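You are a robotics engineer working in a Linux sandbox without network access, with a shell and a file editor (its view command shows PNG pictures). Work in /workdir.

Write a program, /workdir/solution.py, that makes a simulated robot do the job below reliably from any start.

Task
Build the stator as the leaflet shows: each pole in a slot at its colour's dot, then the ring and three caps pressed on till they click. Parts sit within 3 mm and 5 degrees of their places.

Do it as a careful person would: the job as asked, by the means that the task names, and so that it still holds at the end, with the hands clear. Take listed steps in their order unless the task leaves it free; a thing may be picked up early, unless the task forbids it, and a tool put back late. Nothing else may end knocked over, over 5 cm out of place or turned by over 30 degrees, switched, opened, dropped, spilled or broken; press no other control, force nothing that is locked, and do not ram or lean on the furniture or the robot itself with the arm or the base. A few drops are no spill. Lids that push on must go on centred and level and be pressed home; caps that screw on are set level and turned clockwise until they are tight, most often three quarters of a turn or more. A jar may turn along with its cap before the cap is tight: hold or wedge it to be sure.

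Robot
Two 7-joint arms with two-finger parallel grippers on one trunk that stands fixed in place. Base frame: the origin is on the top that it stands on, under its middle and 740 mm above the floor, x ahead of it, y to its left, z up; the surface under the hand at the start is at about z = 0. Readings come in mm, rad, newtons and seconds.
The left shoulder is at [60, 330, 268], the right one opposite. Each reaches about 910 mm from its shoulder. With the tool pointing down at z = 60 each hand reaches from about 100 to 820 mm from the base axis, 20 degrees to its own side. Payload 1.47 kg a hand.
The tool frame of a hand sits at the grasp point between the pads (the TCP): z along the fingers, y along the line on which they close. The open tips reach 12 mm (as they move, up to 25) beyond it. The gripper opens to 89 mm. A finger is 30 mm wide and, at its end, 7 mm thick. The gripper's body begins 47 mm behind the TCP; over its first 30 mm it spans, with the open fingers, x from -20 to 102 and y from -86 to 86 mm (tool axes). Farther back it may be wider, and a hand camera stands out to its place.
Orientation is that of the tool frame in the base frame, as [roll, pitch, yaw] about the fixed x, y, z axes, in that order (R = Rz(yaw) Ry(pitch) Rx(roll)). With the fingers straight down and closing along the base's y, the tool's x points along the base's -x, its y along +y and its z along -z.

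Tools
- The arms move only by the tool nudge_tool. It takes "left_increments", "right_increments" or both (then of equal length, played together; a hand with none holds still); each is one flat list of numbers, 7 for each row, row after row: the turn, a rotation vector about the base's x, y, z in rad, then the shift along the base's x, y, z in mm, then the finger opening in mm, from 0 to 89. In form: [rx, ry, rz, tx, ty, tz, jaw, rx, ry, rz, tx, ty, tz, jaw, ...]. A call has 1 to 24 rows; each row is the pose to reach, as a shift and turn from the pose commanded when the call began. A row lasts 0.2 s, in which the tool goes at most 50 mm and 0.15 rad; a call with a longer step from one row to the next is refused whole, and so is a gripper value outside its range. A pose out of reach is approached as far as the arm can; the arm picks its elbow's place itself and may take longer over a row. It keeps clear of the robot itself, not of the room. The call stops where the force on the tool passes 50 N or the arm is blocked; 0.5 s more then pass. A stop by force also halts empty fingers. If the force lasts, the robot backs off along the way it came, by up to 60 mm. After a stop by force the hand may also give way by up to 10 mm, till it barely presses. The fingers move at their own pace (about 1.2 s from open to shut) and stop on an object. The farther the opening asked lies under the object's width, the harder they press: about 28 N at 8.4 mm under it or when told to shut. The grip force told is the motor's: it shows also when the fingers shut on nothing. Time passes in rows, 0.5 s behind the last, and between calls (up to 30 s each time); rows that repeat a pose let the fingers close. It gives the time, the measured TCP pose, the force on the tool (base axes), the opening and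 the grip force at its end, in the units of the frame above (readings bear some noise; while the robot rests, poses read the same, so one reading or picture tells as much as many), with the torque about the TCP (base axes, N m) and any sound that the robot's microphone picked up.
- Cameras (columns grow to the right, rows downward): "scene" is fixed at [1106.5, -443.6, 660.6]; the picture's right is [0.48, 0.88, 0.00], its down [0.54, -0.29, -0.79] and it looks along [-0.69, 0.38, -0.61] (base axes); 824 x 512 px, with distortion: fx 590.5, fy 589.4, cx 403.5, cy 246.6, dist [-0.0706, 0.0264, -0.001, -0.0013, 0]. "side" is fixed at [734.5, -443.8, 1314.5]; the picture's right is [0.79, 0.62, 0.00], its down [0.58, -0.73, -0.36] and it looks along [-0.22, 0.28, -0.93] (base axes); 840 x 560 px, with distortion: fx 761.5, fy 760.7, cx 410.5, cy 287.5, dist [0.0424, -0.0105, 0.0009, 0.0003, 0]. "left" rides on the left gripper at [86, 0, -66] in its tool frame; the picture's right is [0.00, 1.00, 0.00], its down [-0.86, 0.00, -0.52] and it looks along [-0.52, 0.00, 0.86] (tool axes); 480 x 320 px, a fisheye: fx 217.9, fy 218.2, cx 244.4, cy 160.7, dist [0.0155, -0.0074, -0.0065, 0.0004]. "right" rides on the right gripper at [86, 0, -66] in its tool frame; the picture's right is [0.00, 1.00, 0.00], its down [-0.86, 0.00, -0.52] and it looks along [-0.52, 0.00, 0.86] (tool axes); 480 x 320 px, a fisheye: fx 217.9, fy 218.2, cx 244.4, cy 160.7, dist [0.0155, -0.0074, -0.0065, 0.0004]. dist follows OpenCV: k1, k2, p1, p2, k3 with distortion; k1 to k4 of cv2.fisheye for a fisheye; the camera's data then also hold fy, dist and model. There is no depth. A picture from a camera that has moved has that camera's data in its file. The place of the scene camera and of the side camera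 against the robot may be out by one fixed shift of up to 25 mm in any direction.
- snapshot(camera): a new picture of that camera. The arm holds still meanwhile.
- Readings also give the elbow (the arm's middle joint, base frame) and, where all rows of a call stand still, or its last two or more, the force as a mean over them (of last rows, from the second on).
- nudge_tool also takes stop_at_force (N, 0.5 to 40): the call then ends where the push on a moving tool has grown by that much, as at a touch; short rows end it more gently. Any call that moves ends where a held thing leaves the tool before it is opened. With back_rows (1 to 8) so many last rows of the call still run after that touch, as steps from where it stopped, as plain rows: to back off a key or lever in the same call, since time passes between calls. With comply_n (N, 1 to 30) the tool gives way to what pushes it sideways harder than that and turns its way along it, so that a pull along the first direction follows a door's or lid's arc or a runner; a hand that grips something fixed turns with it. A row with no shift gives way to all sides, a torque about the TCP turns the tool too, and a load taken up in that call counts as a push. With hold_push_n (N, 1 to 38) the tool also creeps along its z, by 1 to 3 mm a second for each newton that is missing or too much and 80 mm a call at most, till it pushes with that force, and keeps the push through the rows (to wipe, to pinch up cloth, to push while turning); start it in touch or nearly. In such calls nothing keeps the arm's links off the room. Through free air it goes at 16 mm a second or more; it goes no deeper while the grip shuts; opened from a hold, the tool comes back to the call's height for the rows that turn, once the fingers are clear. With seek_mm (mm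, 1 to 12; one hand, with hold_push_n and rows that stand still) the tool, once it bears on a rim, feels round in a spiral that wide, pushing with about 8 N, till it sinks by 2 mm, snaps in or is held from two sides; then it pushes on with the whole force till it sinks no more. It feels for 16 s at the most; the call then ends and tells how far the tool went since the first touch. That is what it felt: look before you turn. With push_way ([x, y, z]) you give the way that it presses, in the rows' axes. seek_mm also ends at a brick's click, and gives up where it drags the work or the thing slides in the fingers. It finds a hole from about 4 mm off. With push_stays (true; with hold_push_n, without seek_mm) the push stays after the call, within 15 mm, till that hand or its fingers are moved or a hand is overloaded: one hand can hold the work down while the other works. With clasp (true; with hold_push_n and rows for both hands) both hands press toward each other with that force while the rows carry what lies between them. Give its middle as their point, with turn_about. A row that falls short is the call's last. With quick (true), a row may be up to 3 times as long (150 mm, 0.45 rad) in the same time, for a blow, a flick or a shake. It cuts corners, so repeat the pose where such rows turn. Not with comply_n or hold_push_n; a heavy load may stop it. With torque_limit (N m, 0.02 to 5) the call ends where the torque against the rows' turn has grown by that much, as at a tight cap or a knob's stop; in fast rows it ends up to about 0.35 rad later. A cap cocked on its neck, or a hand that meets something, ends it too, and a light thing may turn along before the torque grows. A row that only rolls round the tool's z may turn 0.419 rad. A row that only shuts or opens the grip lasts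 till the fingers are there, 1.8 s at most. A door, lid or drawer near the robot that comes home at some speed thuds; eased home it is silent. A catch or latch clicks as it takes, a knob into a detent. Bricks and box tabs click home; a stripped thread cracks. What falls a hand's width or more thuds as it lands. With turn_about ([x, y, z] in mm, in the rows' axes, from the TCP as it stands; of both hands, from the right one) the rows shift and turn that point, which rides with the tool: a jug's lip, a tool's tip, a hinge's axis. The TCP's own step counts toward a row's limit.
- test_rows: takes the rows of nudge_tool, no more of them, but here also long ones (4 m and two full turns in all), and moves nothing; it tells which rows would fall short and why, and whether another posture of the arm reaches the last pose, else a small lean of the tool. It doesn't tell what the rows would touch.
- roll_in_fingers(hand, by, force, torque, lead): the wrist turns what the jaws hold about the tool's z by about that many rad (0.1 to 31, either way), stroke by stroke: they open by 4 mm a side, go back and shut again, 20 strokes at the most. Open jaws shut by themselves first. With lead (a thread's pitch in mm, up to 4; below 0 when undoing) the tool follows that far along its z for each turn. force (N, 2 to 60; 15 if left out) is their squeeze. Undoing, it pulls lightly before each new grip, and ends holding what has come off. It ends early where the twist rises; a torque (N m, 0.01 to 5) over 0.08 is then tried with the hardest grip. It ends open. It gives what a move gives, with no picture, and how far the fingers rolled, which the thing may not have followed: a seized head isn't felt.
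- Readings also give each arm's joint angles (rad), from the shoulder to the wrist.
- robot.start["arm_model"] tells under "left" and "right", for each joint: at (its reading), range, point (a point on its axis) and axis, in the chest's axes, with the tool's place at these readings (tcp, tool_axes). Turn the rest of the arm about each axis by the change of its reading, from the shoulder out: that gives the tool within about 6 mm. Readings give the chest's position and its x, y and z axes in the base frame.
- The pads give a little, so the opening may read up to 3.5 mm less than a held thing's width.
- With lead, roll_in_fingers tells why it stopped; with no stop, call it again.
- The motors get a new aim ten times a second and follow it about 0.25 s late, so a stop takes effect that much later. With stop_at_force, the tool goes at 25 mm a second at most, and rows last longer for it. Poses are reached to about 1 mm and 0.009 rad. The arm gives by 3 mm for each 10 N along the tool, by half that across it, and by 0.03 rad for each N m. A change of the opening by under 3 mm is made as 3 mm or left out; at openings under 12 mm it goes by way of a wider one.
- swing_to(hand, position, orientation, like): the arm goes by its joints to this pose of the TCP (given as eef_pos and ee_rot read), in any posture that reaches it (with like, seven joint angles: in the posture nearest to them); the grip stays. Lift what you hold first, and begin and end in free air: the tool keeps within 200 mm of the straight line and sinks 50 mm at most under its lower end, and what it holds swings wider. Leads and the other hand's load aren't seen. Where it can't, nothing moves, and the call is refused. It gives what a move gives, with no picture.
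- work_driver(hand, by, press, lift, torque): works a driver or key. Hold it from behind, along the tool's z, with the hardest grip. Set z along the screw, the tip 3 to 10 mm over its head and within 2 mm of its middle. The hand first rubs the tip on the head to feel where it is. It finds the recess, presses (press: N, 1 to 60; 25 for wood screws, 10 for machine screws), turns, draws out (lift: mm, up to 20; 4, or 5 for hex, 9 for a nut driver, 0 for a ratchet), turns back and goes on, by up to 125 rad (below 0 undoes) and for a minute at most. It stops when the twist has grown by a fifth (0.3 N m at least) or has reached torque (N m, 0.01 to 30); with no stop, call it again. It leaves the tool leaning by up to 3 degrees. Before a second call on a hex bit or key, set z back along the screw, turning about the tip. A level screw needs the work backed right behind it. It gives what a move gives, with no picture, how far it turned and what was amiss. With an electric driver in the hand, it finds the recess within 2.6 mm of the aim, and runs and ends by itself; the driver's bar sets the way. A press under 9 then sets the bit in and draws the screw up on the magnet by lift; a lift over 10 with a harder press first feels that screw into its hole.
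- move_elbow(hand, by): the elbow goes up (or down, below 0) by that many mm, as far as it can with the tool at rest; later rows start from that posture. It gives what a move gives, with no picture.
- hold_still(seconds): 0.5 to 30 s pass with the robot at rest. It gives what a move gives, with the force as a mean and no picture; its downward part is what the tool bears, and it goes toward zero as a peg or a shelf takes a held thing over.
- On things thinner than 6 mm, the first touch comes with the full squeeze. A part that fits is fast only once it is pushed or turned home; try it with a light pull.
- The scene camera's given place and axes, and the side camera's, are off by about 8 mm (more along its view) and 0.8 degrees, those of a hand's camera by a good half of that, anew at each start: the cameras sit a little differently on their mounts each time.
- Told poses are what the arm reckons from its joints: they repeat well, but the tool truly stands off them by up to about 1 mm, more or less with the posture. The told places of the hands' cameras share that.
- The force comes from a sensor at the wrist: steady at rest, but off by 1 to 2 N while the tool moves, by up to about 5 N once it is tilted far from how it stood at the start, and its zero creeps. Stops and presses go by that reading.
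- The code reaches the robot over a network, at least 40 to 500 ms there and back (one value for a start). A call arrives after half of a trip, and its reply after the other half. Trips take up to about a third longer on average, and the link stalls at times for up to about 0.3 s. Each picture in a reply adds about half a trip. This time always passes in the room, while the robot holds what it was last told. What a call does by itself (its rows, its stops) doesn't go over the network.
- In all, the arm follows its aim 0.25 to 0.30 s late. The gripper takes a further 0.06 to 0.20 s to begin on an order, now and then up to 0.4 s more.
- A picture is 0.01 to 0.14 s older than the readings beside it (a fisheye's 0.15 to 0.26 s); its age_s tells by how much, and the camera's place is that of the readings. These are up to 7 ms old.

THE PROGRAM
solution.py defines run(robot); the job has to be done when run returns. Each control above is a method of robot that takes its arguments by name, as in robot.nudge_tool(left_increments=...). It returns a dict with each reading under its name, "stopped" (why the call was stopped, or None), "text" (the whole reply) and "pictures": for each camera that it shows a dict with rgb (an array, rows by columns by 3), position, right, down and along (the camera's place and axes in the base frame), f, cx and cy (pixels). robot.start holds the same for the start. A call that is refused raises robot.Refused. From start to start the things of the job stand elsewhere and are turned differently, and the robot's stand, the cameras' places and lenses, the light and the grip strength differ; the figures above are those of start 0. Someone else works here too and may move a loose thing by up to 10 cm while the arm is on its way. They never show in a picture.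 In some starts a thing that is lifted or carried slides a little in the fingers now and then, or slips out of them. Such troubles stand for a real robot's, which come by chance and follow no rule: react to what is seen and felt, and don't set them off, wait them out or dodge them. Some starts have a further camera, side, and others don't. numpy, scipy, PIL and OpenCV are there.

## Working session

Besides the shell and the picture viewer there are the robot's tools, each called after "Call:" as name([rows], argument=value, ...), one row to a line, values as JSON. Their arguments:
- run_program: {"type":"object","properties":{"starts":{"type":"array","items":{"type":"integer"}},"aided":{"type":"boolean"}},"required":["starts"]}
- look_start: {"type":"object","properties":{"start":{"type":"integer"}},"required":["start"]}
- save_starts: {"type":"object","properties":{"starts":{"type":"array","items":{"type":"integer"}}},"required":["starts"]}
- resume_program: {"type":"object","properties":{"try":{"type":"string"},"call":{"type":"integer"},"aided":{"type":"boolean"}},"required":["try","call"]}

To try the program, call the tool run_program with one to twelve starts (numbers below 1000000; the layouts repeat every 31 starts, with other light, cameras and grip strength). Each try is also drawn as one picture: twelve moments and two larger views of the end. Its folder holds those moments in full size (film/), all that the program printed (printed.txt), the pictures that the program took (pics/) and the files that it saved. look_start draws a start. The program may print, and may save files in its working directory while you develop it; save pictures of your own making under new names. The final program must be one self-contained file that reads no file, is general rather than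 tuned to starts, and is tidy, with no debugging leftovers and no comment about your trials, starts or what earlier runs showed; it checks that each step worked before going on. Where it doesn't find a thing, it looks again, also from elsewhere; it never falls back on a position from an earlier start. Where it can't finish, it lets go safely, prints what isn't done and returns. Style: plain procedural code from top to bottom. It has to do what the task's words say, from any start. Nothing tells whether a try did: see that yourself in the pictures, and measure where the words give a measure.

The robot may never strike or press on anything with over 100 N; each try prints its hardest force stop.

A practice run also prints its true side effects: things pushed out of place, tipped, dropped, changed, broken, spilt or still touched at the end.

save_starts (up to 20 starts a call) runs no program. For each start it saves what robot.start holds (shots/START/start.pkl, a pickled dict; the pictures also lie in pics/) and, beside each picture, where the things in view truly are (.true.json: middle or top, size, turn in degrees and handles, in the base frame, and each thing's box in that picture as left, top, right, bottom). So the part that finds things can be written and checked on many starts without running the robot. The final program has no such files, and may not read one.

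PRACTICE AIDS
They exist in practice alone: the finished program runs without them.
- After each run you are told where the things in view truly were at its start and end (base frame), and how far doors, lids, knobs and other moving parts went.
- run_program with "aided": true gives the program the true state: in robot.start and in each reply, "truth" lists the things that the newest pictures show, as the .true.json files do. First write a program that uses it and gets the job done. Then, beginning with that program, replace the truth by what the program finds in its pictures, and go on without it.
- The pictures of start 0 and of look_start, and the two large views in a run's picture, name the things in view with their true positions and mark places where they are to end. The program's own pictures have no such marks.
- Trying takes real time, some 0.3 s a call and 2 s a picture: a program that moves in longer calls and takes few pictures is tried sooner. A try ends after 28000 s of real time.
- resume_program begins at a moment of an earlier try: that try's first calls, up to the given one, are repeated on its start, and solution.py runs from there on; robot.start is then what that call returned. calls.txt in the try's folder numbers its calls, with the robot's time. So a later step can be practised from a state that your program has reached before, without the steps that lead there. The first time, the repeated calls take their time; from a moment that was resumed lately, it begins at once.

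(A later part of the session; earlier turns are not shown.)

Call:
run_program(starts=[1045,1046,1047,1048,1049,1050,1051,1052,1053,1054,1055,1056])

```text
start 1045: the program ran to its end; ended at 4816 s after 3389 calls; force stops 0; side effects: none; picture: runs/043_start1045/film.png
truly, at the start (base frame, mm): stator carrier middle [313.0, 266.0, 32.0], turned -89.0 degrees; red stator pole middle [191.0, 435.0, 19.0], turned -79.0 degrees; yellow stator pole middle [436.0, 163.0, 19.0], turned 117.0 degrees; blue stator pole middle [349.0, 511.0, 19.0], turned 157.0 degrees; red stator pole middle [428.0, 227.0, 19.0], turned 9.0 degrees; yellow stator pole middle [419.0, 426.0, 19.0], turned -6.0 degrees; blue stator pole middle [211.0, 137.0, 19.0], turned 115.0 degrees; red stator pole middle [270.0, 651.0, 19.0], turned 54.0 degrees; yellow stator pole middle [431.0, 318.0, 19.0], turned 16.0 degrees; blue stator pole middle [415.0, 31.0, 19.0], turned 153.0 degrees; connection ring middle [429.0, 534.0, 14.0], turned -42.0 degrees; masking cap middle [259.0, 36.0, 9.0], turned 14.0 degrees; masking cap middle [466.0, -97.0, 9.0], turned -18.0 degrees; masking cap middle [328.0, 61.0, 9.0], turned 118.0 degrees; stator leaflet middle [632.0, 241.0, 133.0], turned -88.0 degrees; blue stator bench bin middle [705.0, -120.0, 50.0], turned -88.0 degrees
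truly, at the end (base frame, mm): stator carrier middle [313.0, 266.0, 32.0], turned -89.0 degrees; red stator pole middle [272.0, 265.0, 31.0], turned -179.0 degrees; yellow stator pole middle [436.0, 163.0, 19.0], turned 117.0 degrees; blue stator pole middle [349.0, 511.0, 19.0], turned 157.0 degrees; red stator pole middle [335.0, 230.0, 31.0], turned -59.0 degrees; yellow stator pole middle [419.0, 426.0, 19.0], turned -6.0 degrees; blue stator pole middle [211.0, 137.0, 19.0], turned 115.0 degrees; yellow stator pole middle [431.0, 318.0, 19.0], turned 16.0 degrees; blue stator pole middle [415.0, 31.0, 19.0], turned 153.0 degrees; connection ring middle [429.0, 534.0, 14.0], turned -42.0 degrees; masking cap middle [259.0, 36.0, 9.0], turned 14.0 degrees; masking cap middle [466.0, -97.0, 9.0], turned -18.0 degrees; masking cap middle [328.0, 61.0, 9.0], turned 118.0 degrees; stator leaflet middle [632.0, 241.0, 133.0], turned -88.0 degrees
red pole: stopped (left hand): the held thing left the tool; the commanded pose is now the measured one; trying again.
Not done, as the time is up: 1 x red pole, 3 x yellow pole, 3 x blue pole, 1 x ring, 3 x cap.

start 1046: the program ran to its end; ended at 3449 s after 2252 calls; force stops 0; side effects: none; picture: runs/043_start1046/film.png
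truly, at the start (base frame, mm): stator carrier middle [500.0, -80.0, 32.0], turned 0.0 degrees; red stator pole middle [312.0, -186.0, 19.0], turned 68.0 degrees; yellow stator pole middle [745.0, -131.0, 19.0], turned -112.0 degrees; blue stator pole middle [320.0, -113.0, 19.0], turned -69.0 degrees; red stator pole middle [636.0, -85.0, 19.0], turned -111.0 degrees; yellow stator pole middle [378.0, 54.0, 19.0], turned 100.0 degrees; blue stator pole middle [625.0, -222.0, 19.0], turned -31.0 degrees; red stator pole middle [175.0, -91.0, 19.0], turned 67.0 degrees; yellow stator pole middle [474.0, 38.0, 19.0], turned -8.0 degrees; blue stator pole middle [648.0, -6.0, 19.0], turned -102.0 degrees; connection ring middle [209.0, 27.0, 14.0], turned 131.0 degrees; masking cap middle [643.0, -167.0, 9.0], turned 107.0 degrees; masking cap middle [874.0, 29.0, 9.0], turned -10.0 degrees; masking cap middle [639.0, 42.0, 9.0], turned -133.0 degrees; stator leaflet middle [611.0, 209.0, 133.0], turned 6.0 degrees
truly, at the end (base frame, mm): stator carrier middle [499.0, -80.0, 32.0], turned 0.0 degrees; red stator pole middle [462.0, -59.0, 31.0], turned 150.0 degrees; yellow stator pole middle [526.0, -112.0, 31.0], turned -50.0 degrees; blue stator pole middle [473.0, -112.0, 31.0], turned -130.0 degrees; red stator pole middle [500.0, -123.0, 31.0], turned -89.0 degrees; yellow stator pole middle [457.0, -88.0, 31.0], turned -170.0 degrees; blue stator pole middle [485.0, -41.0, 31.0], turned 109.0 degrees; red stator pole middle [536.0, -59.0, 31.0], turned 30.0 degrees; yellow stator pole middle [514.0, -41.0, 31.0], turned 70.0 degrees; blue stator pole middle [540.0, -87.0, 31.0], turned -10.0 degrees; connection ring middle [499.0, -80.0, 57.0], turned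 2.0 degrees; masking cap middle [483.0, -90.0, 70.0], turned -135.0 degrees; masking cap middle [874.0, 29.0, 9.0], turned -10.0 degrees; masking cap middle [516.0, -89.0, 70.0], turned -150.0 degrees
d.
cap: the right arm cannot swing there (it found no way there; nothing moved); trying again.
cap: the right arm cannot swing there (it found no way there; nothing moved); trying again.
No look from there: the left arm cannot swing there (it found no way there; nothing moved).
No look from there: there is no free way for the right arm.
No look from there: the left arm cannot swing there (it found no way there; nothing moved).
No look from there: there is no free way for the left arm.
cap: there is no free way for the right arm; trying again.
No look from there: there is no free way for the right arm.
No look from there: the left arm cannot swing there (it found no way there; nothing moved).
No look from there: there is no free way for the left arm.
No second look: the right arm cannot swing there (it found no way there; nothing moved).
cap: no hand can take the part where it lies; trying again.
No look from there: there is no free way for the right arm.
No look from there: there is no free way for the left arm.
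No look from there: there is no free way for the left arm.
cap: the right arm cannot swing there (it found no way there; nothing moved); trying again.
cap: there is no free way for the left arm; trying again.
No look from there: there is no free way for the right arm.
cap: no hand can take the part where it lies; trying again.
No look from there: there is no free way for the right arm.
cap: there is no free way for the right arm; trying again.
No second look: the right arm cannot swing there (it found no way there; nothing moved).
cap: no hand can take the part where it lies; trying again.
No look from there: the right arm cannot swing there (it found no way there; nothing moved).
No look from there: there is no free way for the right arm.
No look from there: there is no free way for the right arm.
cap: there is no free way for the left arm; trying again.
No look from there: there is no free way for the right arm.
cap: there is no free way for the right arm; trying again.
cap: the left arm cannot swing there (it found no way there; nothing moved); trying again.
cap: there is no free way for the right arm; trying again.
cap: no hand gets a view of the place; trying again.
cap: there is no free way for the right arm; trying again.
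cap: there is no free way for the right arm; trying again.
No second look: no hand gets a view of the place.
cap: no hand can take the part where it lies; trying again.
Not done, as no attempt with the cap worked: 1 x cap.

start 1047: the program ran to its end; ended at 1093 s after 671 calls; force stops 0; side effects: none; picture: runs/043_start1047/film.png
truly, at the start (base frame, mm): stator carrier middle [326.0, 237.0, 32.0], turned 123.0 degrees; red stator pole middle [213.0, 407.0, 19.0], turned -123.0 degrees; yellow stator pole middle [265.0, 63.0, 19.0], turned -89.0 degrees; blue stator pole middle [281.0, 494.0, 19.0], turned -4.0 degrees; red stator pole middle [336.0, 89.0, 19.0], turned 9.0 degrees; yellow stator pole middle [377.0, 452.0, 19.0], turned 28.0 degrees; blue stator pole middle [112.0, 130.0, 19.0], turned 60.0 degrees; red stator pole middle [182.0, 494.0, 19.0], turned 175.0 degrees; yellow stator pole middle [287.0, 380.0, 19.0], turned 163.0 degrees; blue stator pole middle [503.0, 105.0, 19.0], turned -111.0 degrees; connection ring middle [374.0, 536.0, 14.0], turned 54.0 degrees; masking cap middle [366.0, -33.0, 9.0], turned -43.0 degrees; masking cap middle [251.0, -32.0, 9.0], turned 163.0 degrees; masking cap middle [307.0, -15.0, 9.0], turned -170.0 degrees; stator leaflet middle [563.0, 364.0, 133.0], turned -92.0 degrees; blue stator bench bin middle [655.0, -170.0, 50.0], turned -88.0 degrees
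truly, at the end (base frame, mm): stator carrier middle [326.0, 237.0, 32.0], turned 123.0 degrees; red stator pole middle [289.0, 257.0, 31.0], turned 152.0 degrees; yellow stator pole middle [339.0, 277.0, 31.0], turned 73.0 degrees; blue stator pole middle [310.0, 275.0, 31.0], turned 113.0 degrees; red stator pole middle [329.0, 196.0, 31.0], turned -87.0 degrees; yellow stator pole middle [354.0, 207.0, 31.0], turned -47.0 degrees; blue stator pole middle [301.0, 205.0, 31.0], turned -127.0 degrees; red stator pole middle [361.0, 260.0, 31.0], turned 34.0 degrees; yellow stator pole middle [286.0, 228.0, 31.0], turned -167.0 degrees; blue stator pole middle [368.0, 232.0, 31.0], turned -7.0 degrees; connection ring middle [326.0, 237.0, 57.0], turned 123.0 degrees; masking cap middle [343.0, 229.0, 70.0], turned -109.0 degrees; masking cap middle [325.0, 256.0, 70.0], turned 171.0 degrees; masking cap middle [310.0, 227.0, 70.0], turned 51.0 degrees; stator leaflet middle [563.0, 364.0, 133.0], turned -92.0 degrees
The stator is built.

start 1048: the program ran to its end; ended at 1108 s after 650 calls; force stops 0; side effects: none; picture: runs/043_start1048/film.png
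truly, at the start (base frame, mm): stator carrier middle [379.0, 284.0, 32.0], turned 81.0 degrees; red stator pole middle [218.0, 418.0, 19.0], turned 165.0 degrees; yellow stator pole middle [331.0, 98.0, 19.0], turned -168.0 degrees; blue stator pole middle [326.0, 551.0, 19.0], turned -141.0 degrees; red stator pole middle [228.0, 279.0, 19.0], turned -167.0 degrees; yellow stator pole middle [435.0, 408.0, 19.0], turned -54.0 degrees; blue stator pole middle [158.0, 225.0, 19.0], turned 175.0 degrees; red stator pole middle [244.0, 495.0, 19.0], turned 71.0 degrees; yellow stator pole middle [333.0, 486.0, 19.0], turned -169.0 degrees; blue stator pole middle [417.0, 159.0, 19.0], turned 168.0 degrees; connection ring middle [443.0, 544.0, 14.0], turned 53.0 degrees; masking cap middle [289.0, 28.0, 9.0], turned 143.0 degrees; masking cap middle [407.0, 2.0, 9.0], turned -92.0 degrees; masking cap middle [470.0, 79.0, 9.0], turned -18.0 degrees; stator leaflet middle [624.0, 313.0, 133.0], turned -88.0 degrees; blue stator bench bin middle [705.0, -120.0, 50.0], turned -88.0 degrees
truly, at the end (base frame, mm): stator carrier middle [379.0, 285.0, 32.0], turned 81.0 degrees; red stator pole middle [421.0, 279.0, 31.0], turned -9.0 degrees; yellow stator pole middle [380.0, 243.0, 31.0], turned -88.0 degrees; blue stator pole middle [338.0, 277.0, 31.0], turned -169.0 degrees; red stator pole middle [353.0, 252.0, 31.0], turned -127.0 degrees; yellow stator pole middle [415.0, 307.0, 31.0], turned 32.0 degrees; blue stator pole middle [392.0, 324.0, 31.0], turned 71.0 degrees; red stator pole middle [363.0, 325.0, 31.0], turned 112.0 degrees; yellow stator pole middle [342.0, 305.0, 31.0], turned 152.0 degrees; blue stator pole middle [406.0, 254.0, 31.0],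 turned -49.0 degrees; connection ring middle [379.0, 285.0, 57.0], turned 81.0 degrees; masking cap middle [385.0, 268.0, 70.0], turned -13.0 degrees; masking cap middle [360.0, 288.0, 70.0], turned -56.0 degrees; masking cap middle [390.0, 300.0, 70.0], turned 77.0 degrees; stator leaflet middle [624.0, 313.0, 133.0], turned -88.0 degrees
blue pole: stopped in row 5 (left hand): the held thing left the tool; the commanded pose is now the measured one; trying again.
The stator is built.

start 1049: the program ran to its end; ended at 1583 s after 850 calls; force stops 0; side effects: none; picture: runs/043_start1049/film.png
truly, at the start (base frame, mm): stator carrier middle [266.0, 94.0, 32.0], turned 85.0 degrees; red stator pole middle [175.0, 247.0, 19.0], turned 161.0 degrees; yellow stator pole middle [115.0, -112.0, 19.0], turned 163.0 degrees; blue stator pole middle [190.0, 346.0, 19.0], turned 111.0 degrees; red stator pole middle [136.0, 61.0, 19.0], turned 147.0 degrees; yellow stator pole middle [391.0, 140.0, 19.0], turned -152.0 degrees; blue stator pole middle [173.0, -25.0, 19.0], turned -80.0 degrees; red stator pole middle [326.0, 429.0, 19.0], turned -43.0 degrees; yellow stator pole middle [142.0, 166.0, 19.0], turned -165.0 degrees; blue stator pole middle [232.0, -102.0, 19.0], turned -162.0 degrees; connection ring middle [331.0, 266.0, 14.0], turned -107.0 degrees; masking cap middle [197.0, -172.0, 9.0], turned 98.0 degrees; masking cap middle [220.0, -293.0, 9.0], turned -29.0 degrees; masking cap middle [378.0, -30.0, 9.0], turned -120.0 degrees; stator leaflet middle [563.0, 132.0, 133.0], turned -83.0 degrees; blue stator bench bin middle [605.0, -320.0, 50.0], turned -88.0 degrees
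truly, at the end (base frame, mm): stator carrier middle [266.0, 94.0, 32.0], turned 85.0 degrees; red stator pole middle [242.0, 60.0, 31.0], turned -125.0 degrees; yellow stator pole middle [301.0, 119.0, 31.0], turned 35.0 degrees; blue stator pole middle [226.0, 84.0, 31.0], turned -165.0 degrees; red stator pole middle [248.0, 133.0, 31.0], turned 115.0 degrees; yellow stator pole middle [229.0, 112.0, 31.0], turned 154.0 degrees; blue stator pole middle [296.0, 64.0, 31.0], turned -45.0 degrees; red stator pole middle [308.0, 91.0, 31.0], turned -5.0 degrees; yellow stator pole middle [270.0, 53.0, 31.0], turned -85.0 degrees; blue stator pole middle [276.0, 134.0, 31.0], turned 76.0 degrees; connection ring middle [266.0, 94.0, 57.0], turned 85.0 degrees; masking cap middle [274.0, 77.0, 70.0], turned 24.0 degrees; masking cap middle [277.0, 110.0, 70.0], turned -91.0 degrees; masking cap middle [247.0, 96.0, 70.0], turned -89.0 degrees; stator leaflet middle [563.0, 132.0, 133.0], turned -83.0 degrees
yellow pole: stopped (left hand): the held thing left the tool; the commanded pose is now the measured one; trying again.
blue pole: the part is not as it was seen; trying again.
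cap: stopped (left hand): the held thing left the tool; the commanded pose is now the measured one; trying again.
The stator is built.

start 1050: the program ran to its end; ended at 1368 s after 763 calls; force stops 0; side effects: none; picture: runs/043_start1050/film.png
truly, at the start (base frame, mm): stator carrier middle [555.0, -55.0, 32.0], turned 90.0 degrees; red stator pole middle [453.0, -180.0, 19.0], turned 124.0 degrees; yellow stator pole middle [712.0, 65.0, 19.0], turned -173.0 degrees; blue stator pole middle [362.0, -108.0, 19.0], turned 17.0 degrees; red stator pole middle [577.0, 79.0, 19.0], turned -62.0 degrees; yellow stator pole middle [335.0, 26.0, 19.0], turned 89.0 degrees; blue stator pole middle [682.0, -20.0, 19.0], turned 128.0 degrees; red stator pole middle [187.0, 30.0, 19.0], turned -127.0 degrees; yellow stator pole middle [501.0, 83.0, 19.0], turned -85.0 degrees; blue stator pole middle [733.0, 151.0, 19.0], turned -169.0 degrees; connection ring middle [290.0, 117.0, 14.0], turned 102.0 degrees; masking cap middle [798.0, 102.0, 9.0], turned 155.0 degrees; masking cap middle [862.0, 43.0, 9.0], turned -71.0 degrees; masking cap middle [899.0, 115.0, 9.0], turned -166.0 degrees; stator leaflet middle [590.0, 307.0, 133.0], turned -3.0 degrees
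truly, at the end (base frame, mm): stator carrier middle [555.0, -55.0, 32.0], turned 90.0 degrees; red stator pole middle [534.0, -20.0, 31.0], turned 120.0 degrees; yellow stator pole middle [587.0, -29.0, 31.0], turned 39.0 degrees; blue stator pole middle [587.0, -82.0, 31.0], turned -40.0 degrees; red stator pole middle [597.0, -55.0, 31.0], turned 0.0 degrees; yellow stator pole middle [516.0, -42.0, 31.0], turned 161.0 degrees; blue stator pole middle [516.0, -69.0, 31.0], turned -160.0 degrees; red stator pole middle [534.0, -92.0, 31.0], turned -120.0 degrees; yellow stator pole middle [563.0, -96.0, 31.0], turned -80.0 degrees; blue stator pole middle [562.0, -15.0, 31.0], turned 80.0 degrees; connection ring middle [555.0, -55.0, 57.0], turned 91.0 degrees; masking cap middle [536.0, -56.0, 70.0], turned 11.0 degrees; masking cap middle [565.0, -72.0, 70.0], turned 159.0 degrees; masking cap middle [564.0, -39.0, 70.0], turned -156.0 degrees; stator leaflet middle [590.0, 307.0, 133.0], turned -3.0 degrees
red pole: the fingers shut on nothing; trying again.
red pole: stopped (left hand): the held thing left the tool; the commanded pose is now the measured one; trying again.
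No second look: no hand gets a view of the place.
cap: the part is not as it was seen; trying again.
cap: stopped in row 4 (left hand): the held thing left the tool; the commanded pose is now the measured one; trying again.
The stator is built.

start 1051: the program ran to its end; ended at 1064 s after 605 calls; force stops 0; side effects: none; picture: runs/043_start1051/film.png
truly, at the start (base frame, mm): stator carrier middle [454.0, -73.0, 32.0], turned 5.0 degrees; red stator pole middle [254.0, -141.0, 19.0], turned -99.0 degrees; yellow stator pole middle [573.0, 67.0, 19.0], turned -117.0 degrees; blue stator pole middle [245.0, 26.0, 19.0], turned -103.0 degrees; red stator pole middle [573.0, -5.0, 19.0], turned -86.0 degrees; yellow stator pole middle [373.0, 116.0, 19.0], turned -72.0 degrees; blue stator pole middle [616.0, -65.0, 19.0], turned 155.0 degrees; red stator pole middle [197.0, -114.0, 19.0], turned 174.0 degrees; yellow stator pole middle [328.0, -114.0, 19.0], turned -56.0 degrees; blue stator pole middle [704.0, 36.0, 19.0], turned 124.0 degrees; connection ring middle [169.0, 140.0, 14.0], turned -7.0 degrees; masking cap middle [720.0, -112.0, 9.0], turned 125.0 degrees; masking cap middle [787.0, -102.0, 9.0], turned 94.0 degrees; masking cap middle [741.0, 121.0, 9.0], turned -147.0 degrees; stator leaflet middle [457.0, 307.0, 133.0], turned -11.0 degrees
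truly, at the end (base frame, mm): stator carrier middle [454.0, -73.0, 32.0], turned 5.0 degrees; red stator pole middle [489.0, -50.0, 31.0], turned 35.0 degrees; yellow stator pole middle [484.0, -103.0, 31.0], turned -46.0 degrees; blue stator pole middle [431.0, -107.0, 31.0], turned -125.0 degrees; red stator pole middle [458.0, -114.0, 31.0], turned -87.0 degrees; yellow stator pole middle [414.0, -84.0, 31.0], turned -165.0 degrees; blue stator pole middle [496.0, -77.0, 31.0], turned -4.0 degrees; red stator pole middle [417.0, -55.0, 31.0], turned 154.0 degrees; yellow stator pole middle [466.0, -33.0, 31.0], turned 75.0 degrees; blue stator pole middle [437.0, -35.0, 31.0], turned 115.0 degrees; connection ring middle [454.0, -73.0, 57.0], turned 5.0 degrees; masking cap middle [439.0, -84.0, 70.0], turned 164.0 degrees; masking cap middle [472.0, -81.0, 70.0], turned 46.0 degrees; masking cap middle [453.0, -54.0, 70.0], turned -145.0 degrees
blue pole: the fingers shut on nothing; trying again.
The stator is built.

start 1052: the program ran to its end; ended at 1232 s after 654 calls; force stops 0; side effects: none; picture: runs/043_start1052/film.png
truly, at the start (base frame, mm): stator carrier middle [236.0, 177.0, 32.0], turned 99.0 degrees; red stator pole middle [247.0, 345.0, 19.0], turned 170.0 degrees; yellow stator pole middle [464.0, 87.0, 19.0], turned -156.0 degrees; blue stator pole middle [236.0, 440.0, 19.0], turned -179.0 degrees; red stator pole middle [383.0, 68.0, 19.0], turned -12.0 degrees; yellow stator pole middle [387.0, 297.0, 19.0], turned -174.0 degrees; blue stator pole middle [227.0, -7.0, 19.0], turned -88.0 degrees; red stator pole middle [183.0, 378.0, 19.0], turned -13.0 degrees; yellow stator pole middle [336.0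, 370.0, 19.0], turned 164.0 degrees; blue stator pole middle [488.0, 3.0, 19.0], turned -22.0 degrees; connection ring middle [427.0, 493.0, 14.0], turned 28.0 degrees; masking cap middle [412.0, -11.0, 9.0], turned -164.0 degrees; masking cap middle [346.0, -84.0, 9.0], turned -29.0 degrees; masking cap middle [328.0, -119.0, 9.0], turned -77.0 degrees; stator leaflet middle [615.0, 273.0, 133.0], turned -90.0 degrees; blue stator bench bin middle [705.0, -220.0, 50.0], turned -88.0 degrees
truly, at the end (base frame, mm): stator carrier middle [236.0, 177.0, 32.0], turned 99.0 degrees; red stator pole middle [209.0, 210.0, 31.0], turned 129.0 degrees; yellow stator pole middle [250.0, 137.0, 31.0], turned -71.0 degrees; blue stator pole middle [236.0, 218.0, 31.0], turned 90.0 degrees; red stator pole middle [278.0, 184.0, 31.0], turned 10.0 degrees; yellow stator pole middle [196.0, 185.0, 31.0], turned 169.0 degrees; blue stator pole middle [200.0, 157.0, 31.0], turned -151.0 degrees; red stator pole middle [222.0, 138.0, 31.0], turned -110.0 degrees; yellow stator pole middle [264.0, 209.0, 31.0], turned 49.0 degrees; blue stator pole middle [272.0, 156.0, 31.0], turned -30.0 degrees; connection ring middle [236.0, 177.0, 57.0], turned 99.0 degrees; masking cap middle [217.0, 174.0, 70.0], turned -111.0 degrees; masking cap middle [248.0, 162.0, 70.0], turned -131.0 degrees; masking cap middle [243.0, 195.0, 70.0], turned -22.0 degrees; stator leaflet middle [615.0, 273.0, 133.0], turned -90.0 degrees
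The stator is built.

start 1053: the program ran to its end; ended at 1202 s after 709 calls; force stops 0; side effects: none; picture: runs/043_start1053/film.png
truly, at the start (base frame, mm): stator carrier middle [376.0, -209.0, 32.0], turned 44.0 degrees; red stator pole middle [177.0, -271.0, 19.0], turned -131.0 degrees; yellow stator pole middle [513.0, -450.0, 19.0], turned -161.0 degrees; blue stator pole middle [221.0, -117.0, 19.0], turned 122.0 degrees; red stator pole middle [447.0, -102.0, 19.0], turned -97.0 degrees; yellow stator pole middle [347.0, 6.0, 19.0], turned 159.0 degrees; blue stator pole middle [502.0, -273.0, 19.0], turned 175.0 degrees; red stator pole middle [176.0, 8.0, 19.0], turned -125.0 degrees; yellow stator pole middle [431.0, -25.0, 19.0], turned 3.0 degrees; blue stator pole middle [527.0, -172.0, 19.0], turned -15.0 degrees; connection ring middle [238.0, 89.0, 14.0], turned 6.0 degrees; masking cap middle [673.0, -336.0, 9.0], turned -60.0 degrees; masking cap middle [771.0, -341.0, 9.0], turned 34.0 degrees; masking cap middle [612.0, -364.0, 9.0], turned -168.0 degrees; stator leaflet middle [563.0, 54.0, 133.0], turned -42.0 degrees
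truly, at the end (base frame, mm): stator carrier middle [375.0, -210.0, 32.0], turned 44.0 degrees; red stator pole middle [335.0, -221.0, 31.0], turned -165.0 degrees; yellow stator pole middle [351.0, -244.0, 31.0], turned -124.0 degrees; blue stator pole middle [338.0, -192.0, 31.0], turned 154.0 degrees; red stator pole middle [405.0, -240.0, 31.0], turned -45.0 degrees; yellow stator pole middle [358.0, -172.0, 31.0], turned 115.0 degrees; blue stator pole middle [410.0, -187.0, 31.0], turned 34.0 degrees; red stator pole middle [387.0, -170.0, 31.0], turned 74.0 degrees; yellow stator pole middle [417.0, -214.0, 31.0], turned -5.0 degrees; blue stator pole middle [378.0, -251.0, 31.0], turned -85.0 degrees; connection ring middle [375.0, -210.0, 57.0], turned 44.0 degrees; masking cap middle [362.0, -196.0, 70.0], turned -102.0 degrees; masking cap middle [370.0, -228.0, 70.0], turned -149.0 degrees; masking cap middle [393.0, -205.0, 70.0], turned 158.0 degrees; stator leaflet middle [563.0, 54.0, 133.0], turned -42.0 degrees
red pole: stopped in row 6 (right hand): the held thing left the tool; the commanded pose is now the measured one; trying again.
yellow pole: stopped in row 6 (right hand): the held thing left the tool; the commanded pose is now the measured one; trying again.
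The stator is built.

start 1054: the program ran to its end; ended at 1175 s after 735 calls; force stops 0; side effects: none; picture: runs/043_start1054/film.png
truly, at the start (base frame, mm): stator carrier middle [472.0, 46.0, 32.0], turned -179.0 degrees; red stator pole middle [437.0, -137.0, 19.0], turned 58.0 degrees; yellow stator pole middle [658.0, -23.0, 19.0], turned -155.0 degrees; blue stator pole middle [322.0, -108.0, 19.0], turned -86.0 degrees; red stator pole middle [609.0, -94.0, 19.0], turned -106.0 degrees; yellow stator pole middle [231.0, 10.0, 19.0], turned 66.0 degrees; blue stator pole middle [526.0, -151.0, 19.0], turned -168.0 degrees; red stator pole middle [158.0, -120.0, 19.0], turned -99.0 degrees; yellow stator pole middle [434.0, -69.0, 19.0], turned -98.0 degrees; blue stator pole middle [589.0, 66.0, 19.0], turned 73.0 degrees; connection ring middle [173.0, 105.0, 14.0], turned 111.0 degrees; masking cap middle [712.0, -17.0, 9.0], turned -56.0 degrees; masking cap middle [828.0, -49.0, 9.0], turned 131.0 degrees; masking cap middle [635.0, 148.0, 9.0], turned 7.0 degrees; stator leaflet middle [439.0, 328.0, 133.0], turned -4.0 degrees
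truly, at the end (base frame, mm): stator carrier middle [470.0, 44.0, 32.0], turned -179.0 degrees; red stator pole middle [470.0, 86.0, 31.0], turned 91.0 degrees; yellow stator pole middle [511.0, 52.0, 31.0], turned 11.0 degrees; blue stator pole middle [486.0, 4.0, 31.0], turned -69.0 degrees; red stator pole middle [435.0, 22.0, 31.0], turned -149.0 degrees; yellow stator pole middle [443.0, 75.0, 31.0], turned 131.0 degrees; blue stator pole middle [430.0, 51.0, 31.0], turned 171.0 degrees; red stator pole middle [508.0, 24.0, 31.0], turned -29.0 degrees; yellow stator pole middle [457.0, 5.0, 31.0], turned -109.0 degrees; blue stator pole middle [496.0, 76.0, 31.0], turned 53.0 degrees; connection ring middle [470.0, 44.0, 57.0], turned -179.0 degrees; masking cap middle [471.0, 25.0, 70.0], turned -94.0 degrees; masking cap middle [487.0, 54.0, 70.0], turned -67.0 degrees; masking cap middle [454.0, 53.0, 70.0], turned 69.0 degrees; stator leaflet middle [439.0, 328.0, 133.0], turned -4.0 degrees
No second look: no hand gets a view of the place.
cap: the part is not as it was seen; trying again.
No second look: no hand gets a view of the place.
cap: the part is not as it was seen; trying again.
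No second look: no hand gets a view of the place.
cap: the part is not as it was seen; trying again.
cap: the fingers shut on nothing; trying again.
The stator is built.

start 1055: the program ran to its end; ended at 1102 s after 641 calls; force stops 0; side effects: none; picture: runs/043_start1055/film.png
truly, at the start (base frame, mm): stator carrier middle [546.0, -11.0, 32.0], turned -84.0 degrees; red stator pole middle [373.0, -154.0, 19.0], turned 117.0 degrees; yellow stator pole middle [747.0, -131.0, 19.0], turned -166.0 degrees; blue stator pole middle [254.0, -56.0, 19.0], turned 105.0 degrees; red stator pole middle [541.0, -147.0, 19.0], turned 34.0 degrees; yellow stator pole middle [492.0, 115.0, 19.0], turned -121.0 degrees; blue stator pole middle [675.0, -111.0, 19.0], turned -176.0 degrees; red stator pole middle [160.0, -109.0, 19.0], turned -91.0 degrees; yellow stator pole middle [416.0, 10.0, 19.0], turned -123.0 degrees; blue stator pole middle [683.0, 17.0, 19.0], turned -118.0 degrees; connection ring middle [302.0, 147.0, 14.0], turned 65.0 degrees; masking cap middle [756.0, -6.0, 9.0], turned 61.0 degrees; masking cap middle [852.0, 49.0, 9.0], turned -80.0 degrees; masking cap middle [800.0, 121.0, 9.0], turned 19.0 degrees; stator leaflet middle [583.0, 295.0, 133.0], turned -8.0 degrees
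truly, at the end (base frame, mm): stator carrier middle [548.0, -12.0, 32.0], turned -84.0 degrees; red stator pole middle [565.0, 25.0, 31.0], turned 65.0 degrees; yellow stator pole middle [589.0, -22.0, 31.0], turned -13.0 degrees; blue stator pole middle [586.0, 6.0, 31.0], turned 26.0 degrees; red stator pole middle [506.0, -16.0, 31.0], turned -174.0 degrees; yellow stator pole middle [537.0, 28.0, 31.0], turned 105.0 degrees; blue stator pole middle [545.0, -54.0, 31.0], turned -94.0 degrees; red stator pole middle [572.0, -46.0, 31.0], turned -54.0 degrees; yellow stator pole middle [519.0, -42.0, 31.0], turned -134.0 degrees; blue stator pole middle [513.0, 11.0, 31.0], turned 146.0 degrees; connection ring middle [548.0, -12.0, 57.0], turned -85.0 degrees; masking cap middle [537.0, 3.0, 70.0], turned 33.0 degrees; masking cap middle [540.0, -30.0, 70.0], turned -97.0 degrees; masking cap middle [567.0, -11.0, 70.0], turned -30.0 degrees; stator leaflet middle [583.0, 295.0, 133.0], turned -8.0 degrees
yellow pole: the part is not as it was seen; trying again.
The stator is built.

start 1056: the program ran to its end; ended at 2151 s after 817 calls; force stops 0; side effects: none; picture: runs/043_start1056/film.png
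truly, at the start (base frame, mm): stator carrier middle [265.0, 301.0, 32.0], turned -118.0 degrees; red stator pole middle [217.0, 457.0, 19.0], turned -159.0 degrees; yellow stator pole middle [422.0, 93.0, 19.0], turned -164.0 degrees; blue stator pole middle [194.0, 524.0, 19.0], turned 42.0 degrees; red stator pole middle [411.0, 246.0, 19.0], turned 26.0 degrees; yellow stator pole middle [495.0, 279.0, 19.0], turned 177.0 degrees; blue stator pole middle [271.0, 102.0, 19.0], turned 104.0 degrees; red stator pole middle [305.0, 599.0, 19.0], turned -115.0 degrees; yellow stator pole middle [473.0, 337.0, 19.0], turned -167.0 degrees; blue stator pole middle [476.0, 212.0, 19.0], turned -97.0 degrees; connection ring middle [420.0, 450.0, 14.0], turned -116.0 degrees; masking cap middle [373.0, 131.0, 9.0], turned -78.0 degrees; masking cap middle [328.0, -51.0, 9.0], turned -161.0 degrees; masking cap middle [413.0, 29.0, 9.0], turned 27.0 degrees; stator leaflet middle [646.0, 348.0, 133.0], turned -86.0 degrees
truly, at the end (base frame, mm): stator carrier middle [203.0, 342.0, 32.0], turned -118.0 degrees; red stator pole middle [205.0, 300.0, 31.0], turned -87.0 degrees; yellow stator pole middle [422.0, 93.0, 19.0], turned -164.0 degrees; blue stator pole middle [194.0, 524.0, 19.0], turned 42.0 degrees; red stator pole middle [239.0, 364.0, 31.0], turned 32.0 degrees; yellow stator pole middle [495.0, 279.0, 19.0], turned 177.0 degrees; blue stator pole middle [271.0, 102.0, 19.0], turned 104.0 degrees; red stator pole middle [200.0, 180.0, 19.0], turned 29.0 degrees; yellow stator pole middle [473.0, 337.0, 19.0], turned -167.0 degrees; blue stator pole middle [476.0, 212.0, 19.0], turned -97.0 degrees; connection ring middle [420.0, 450.0, 14.0],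 turned -116.0 degrees; masking cap middle [373.0, 131.0, 9.0], turned -78.0 degrees; masking cap middle [328.0, -51.0, 9.0], turned -161.0 degrees; masking cap middle [413.0, 29.0, 9.0], turned 27.0 degrees; stator leaflet middle [646.0, 348.0, 133.0], turned -86.0 degrees
red pole: the place is out of this hand's reach; trying again.
Not done, as no attempt with the red pole worked: 1 x red pole, 3 x yellow pole, 3 x blue pole, 1 x ring, 3 x cap.
```

```bash
cd /workdir; md5sum solution.py; wc -l solution.py src/*.py; ls runs | tail -15; cat runs/043_start1056/printed.txt | head -80
```

```text
93c7b0e96840b08927ef61fd1ef3d8c5  solution.py
  1979 solution.py
    69 src/10_head.py
    58 src/20_camera.py
    76 src/25_parts.py
    48 src/30_arm.py
   112 src/40_room.py
   342 src/50_motion.py
   298 src/60_vision.py
   165 src/70_carrier.py
   325 src/80_handling.py
   151 src/85_strays.py
   327 src/90_job.py
  3950 total
041_start1044
042_start18
042_start21
043_start1045
043_start1046
043_start1047
043_start1048
043_start1049
043_start1050
043_start1051
043_start1052
043_start1053
043_start1054
043_start1055
043_start1056
red pole: the place is out of this hand's reach; trying again.
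Not done, as no attempt with the red pole worked: 1 x red pole, 3 x yellow pole, 3 x blue pole, 1 x ring, 3 x cap.
```

```bash
cd /workdir; cat runs/043_start1046/printed.txt | head -80; echo ------; cat runs/043_start1045/printed.txt | head -80
```

```text
cap: the left arm falls short of the pose; trying again.
No second look: no hand gets a view of the place.
cap: the part is not as it was seen; trying again.
No second look: no hand gets a view of the place.
cap: no hand can take the part where it lies; trying again.
cap: there is no free way for the left arm; trying again.
cap: no hand gets a view of the place; trying again.
cap: the right arm cannot swing there (it found no way there; nothing moved); trying again.
cap: there is no free way for the left arm; trying again.
cap: there is no free way for the right arm; trying again.
cap: there is no free way for the right arm; trying again.
No second look: no hand gets a view of the place.
cap: the part is not as it was seen; trying again.
cap: there is no free way for the right arm; trying again.
cap: there is no free way for the right arm; trying again.
No second look: no hand gets a view of the place.
cap: the part is not as it was seen; trying again.
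No look from there: the left arm has taken another posture than was asked.
cap: the right arm cannot swing there (it found no way there; nothing moved); trying again.
cap: the right arm cannot swing there (it found no way there; nothing moved); trying again.
No look from there: the left arm cannot swing there (it found no way there; nothing moved).
No look from there: there is no free way for the right arm.
No look from there: the left arm cannot swing there (it found no way there; nothing moved).
No look from there: there is no free way for the left arm.
cap: there is no free way for the right arm; trying again.
No look from there: there is no free way for the right arm.
No look from there: the left arm cannot swing there (it found no way there; nothing moved).
No look from there: there is no free way for the left arm.
No second look: the right arm cannot swing there (it found no way there; nothing moved).
cap: no hand can take the part where it lies; trying again.
No look from there: there is no free way for the right arm.
No look from there: there is no free way for the left arm.
No look from there: there is no free way for the left arm.
cap: the right arm cannot swing there (it found no way there; nothing moved); trying again.
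cap: there is no free way for the left arm; trying again.
No look from there: there is no free way for the right arm.
cap: no hand can take the part where it lies; trying again.
No look from there: there is no free way for the right arm.
cap: there is no free way for the right arm; trying again.
No second look: the right arm cannot swing there (it found no way there; nothing moved).
cap: no hand can take the part where it lies; trying again.
No look from there: the right arm cannot swing there (it found no way there; nothing moved).
No look from there: there is no free way for the right arm.
No look from there: there is no free way for the right arm.
cap: there is no free way for the left arm; trying again.
No look from there: there is no free way for the right arm.
cap: there is no free way for the right arm; trying again.
cap: the left arm cannot swing there (it found no way there; nothing moved); trying again.
cap: there is no free way for the right arm; trying again.
cap: no hand gets a view of the place; trying again.
cap: there is no free way for the right arm; trying again.
cap: there is no free way for the right arm; trying again.
No second look: no hand gets a view of the place.
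cap: no hand can take the part where it lies; trying again.
Not done, as no attempt with the cap worked: 1 x cap.
------
red pole: stopped (left hand): the held thing left the tool; the commanded pose is now the measured one; trying again.
Not done, as the time is up: 1 x red pole, 3 x yellow pole, 3 x blue pole, 1 x ring, 3 x cap.
```

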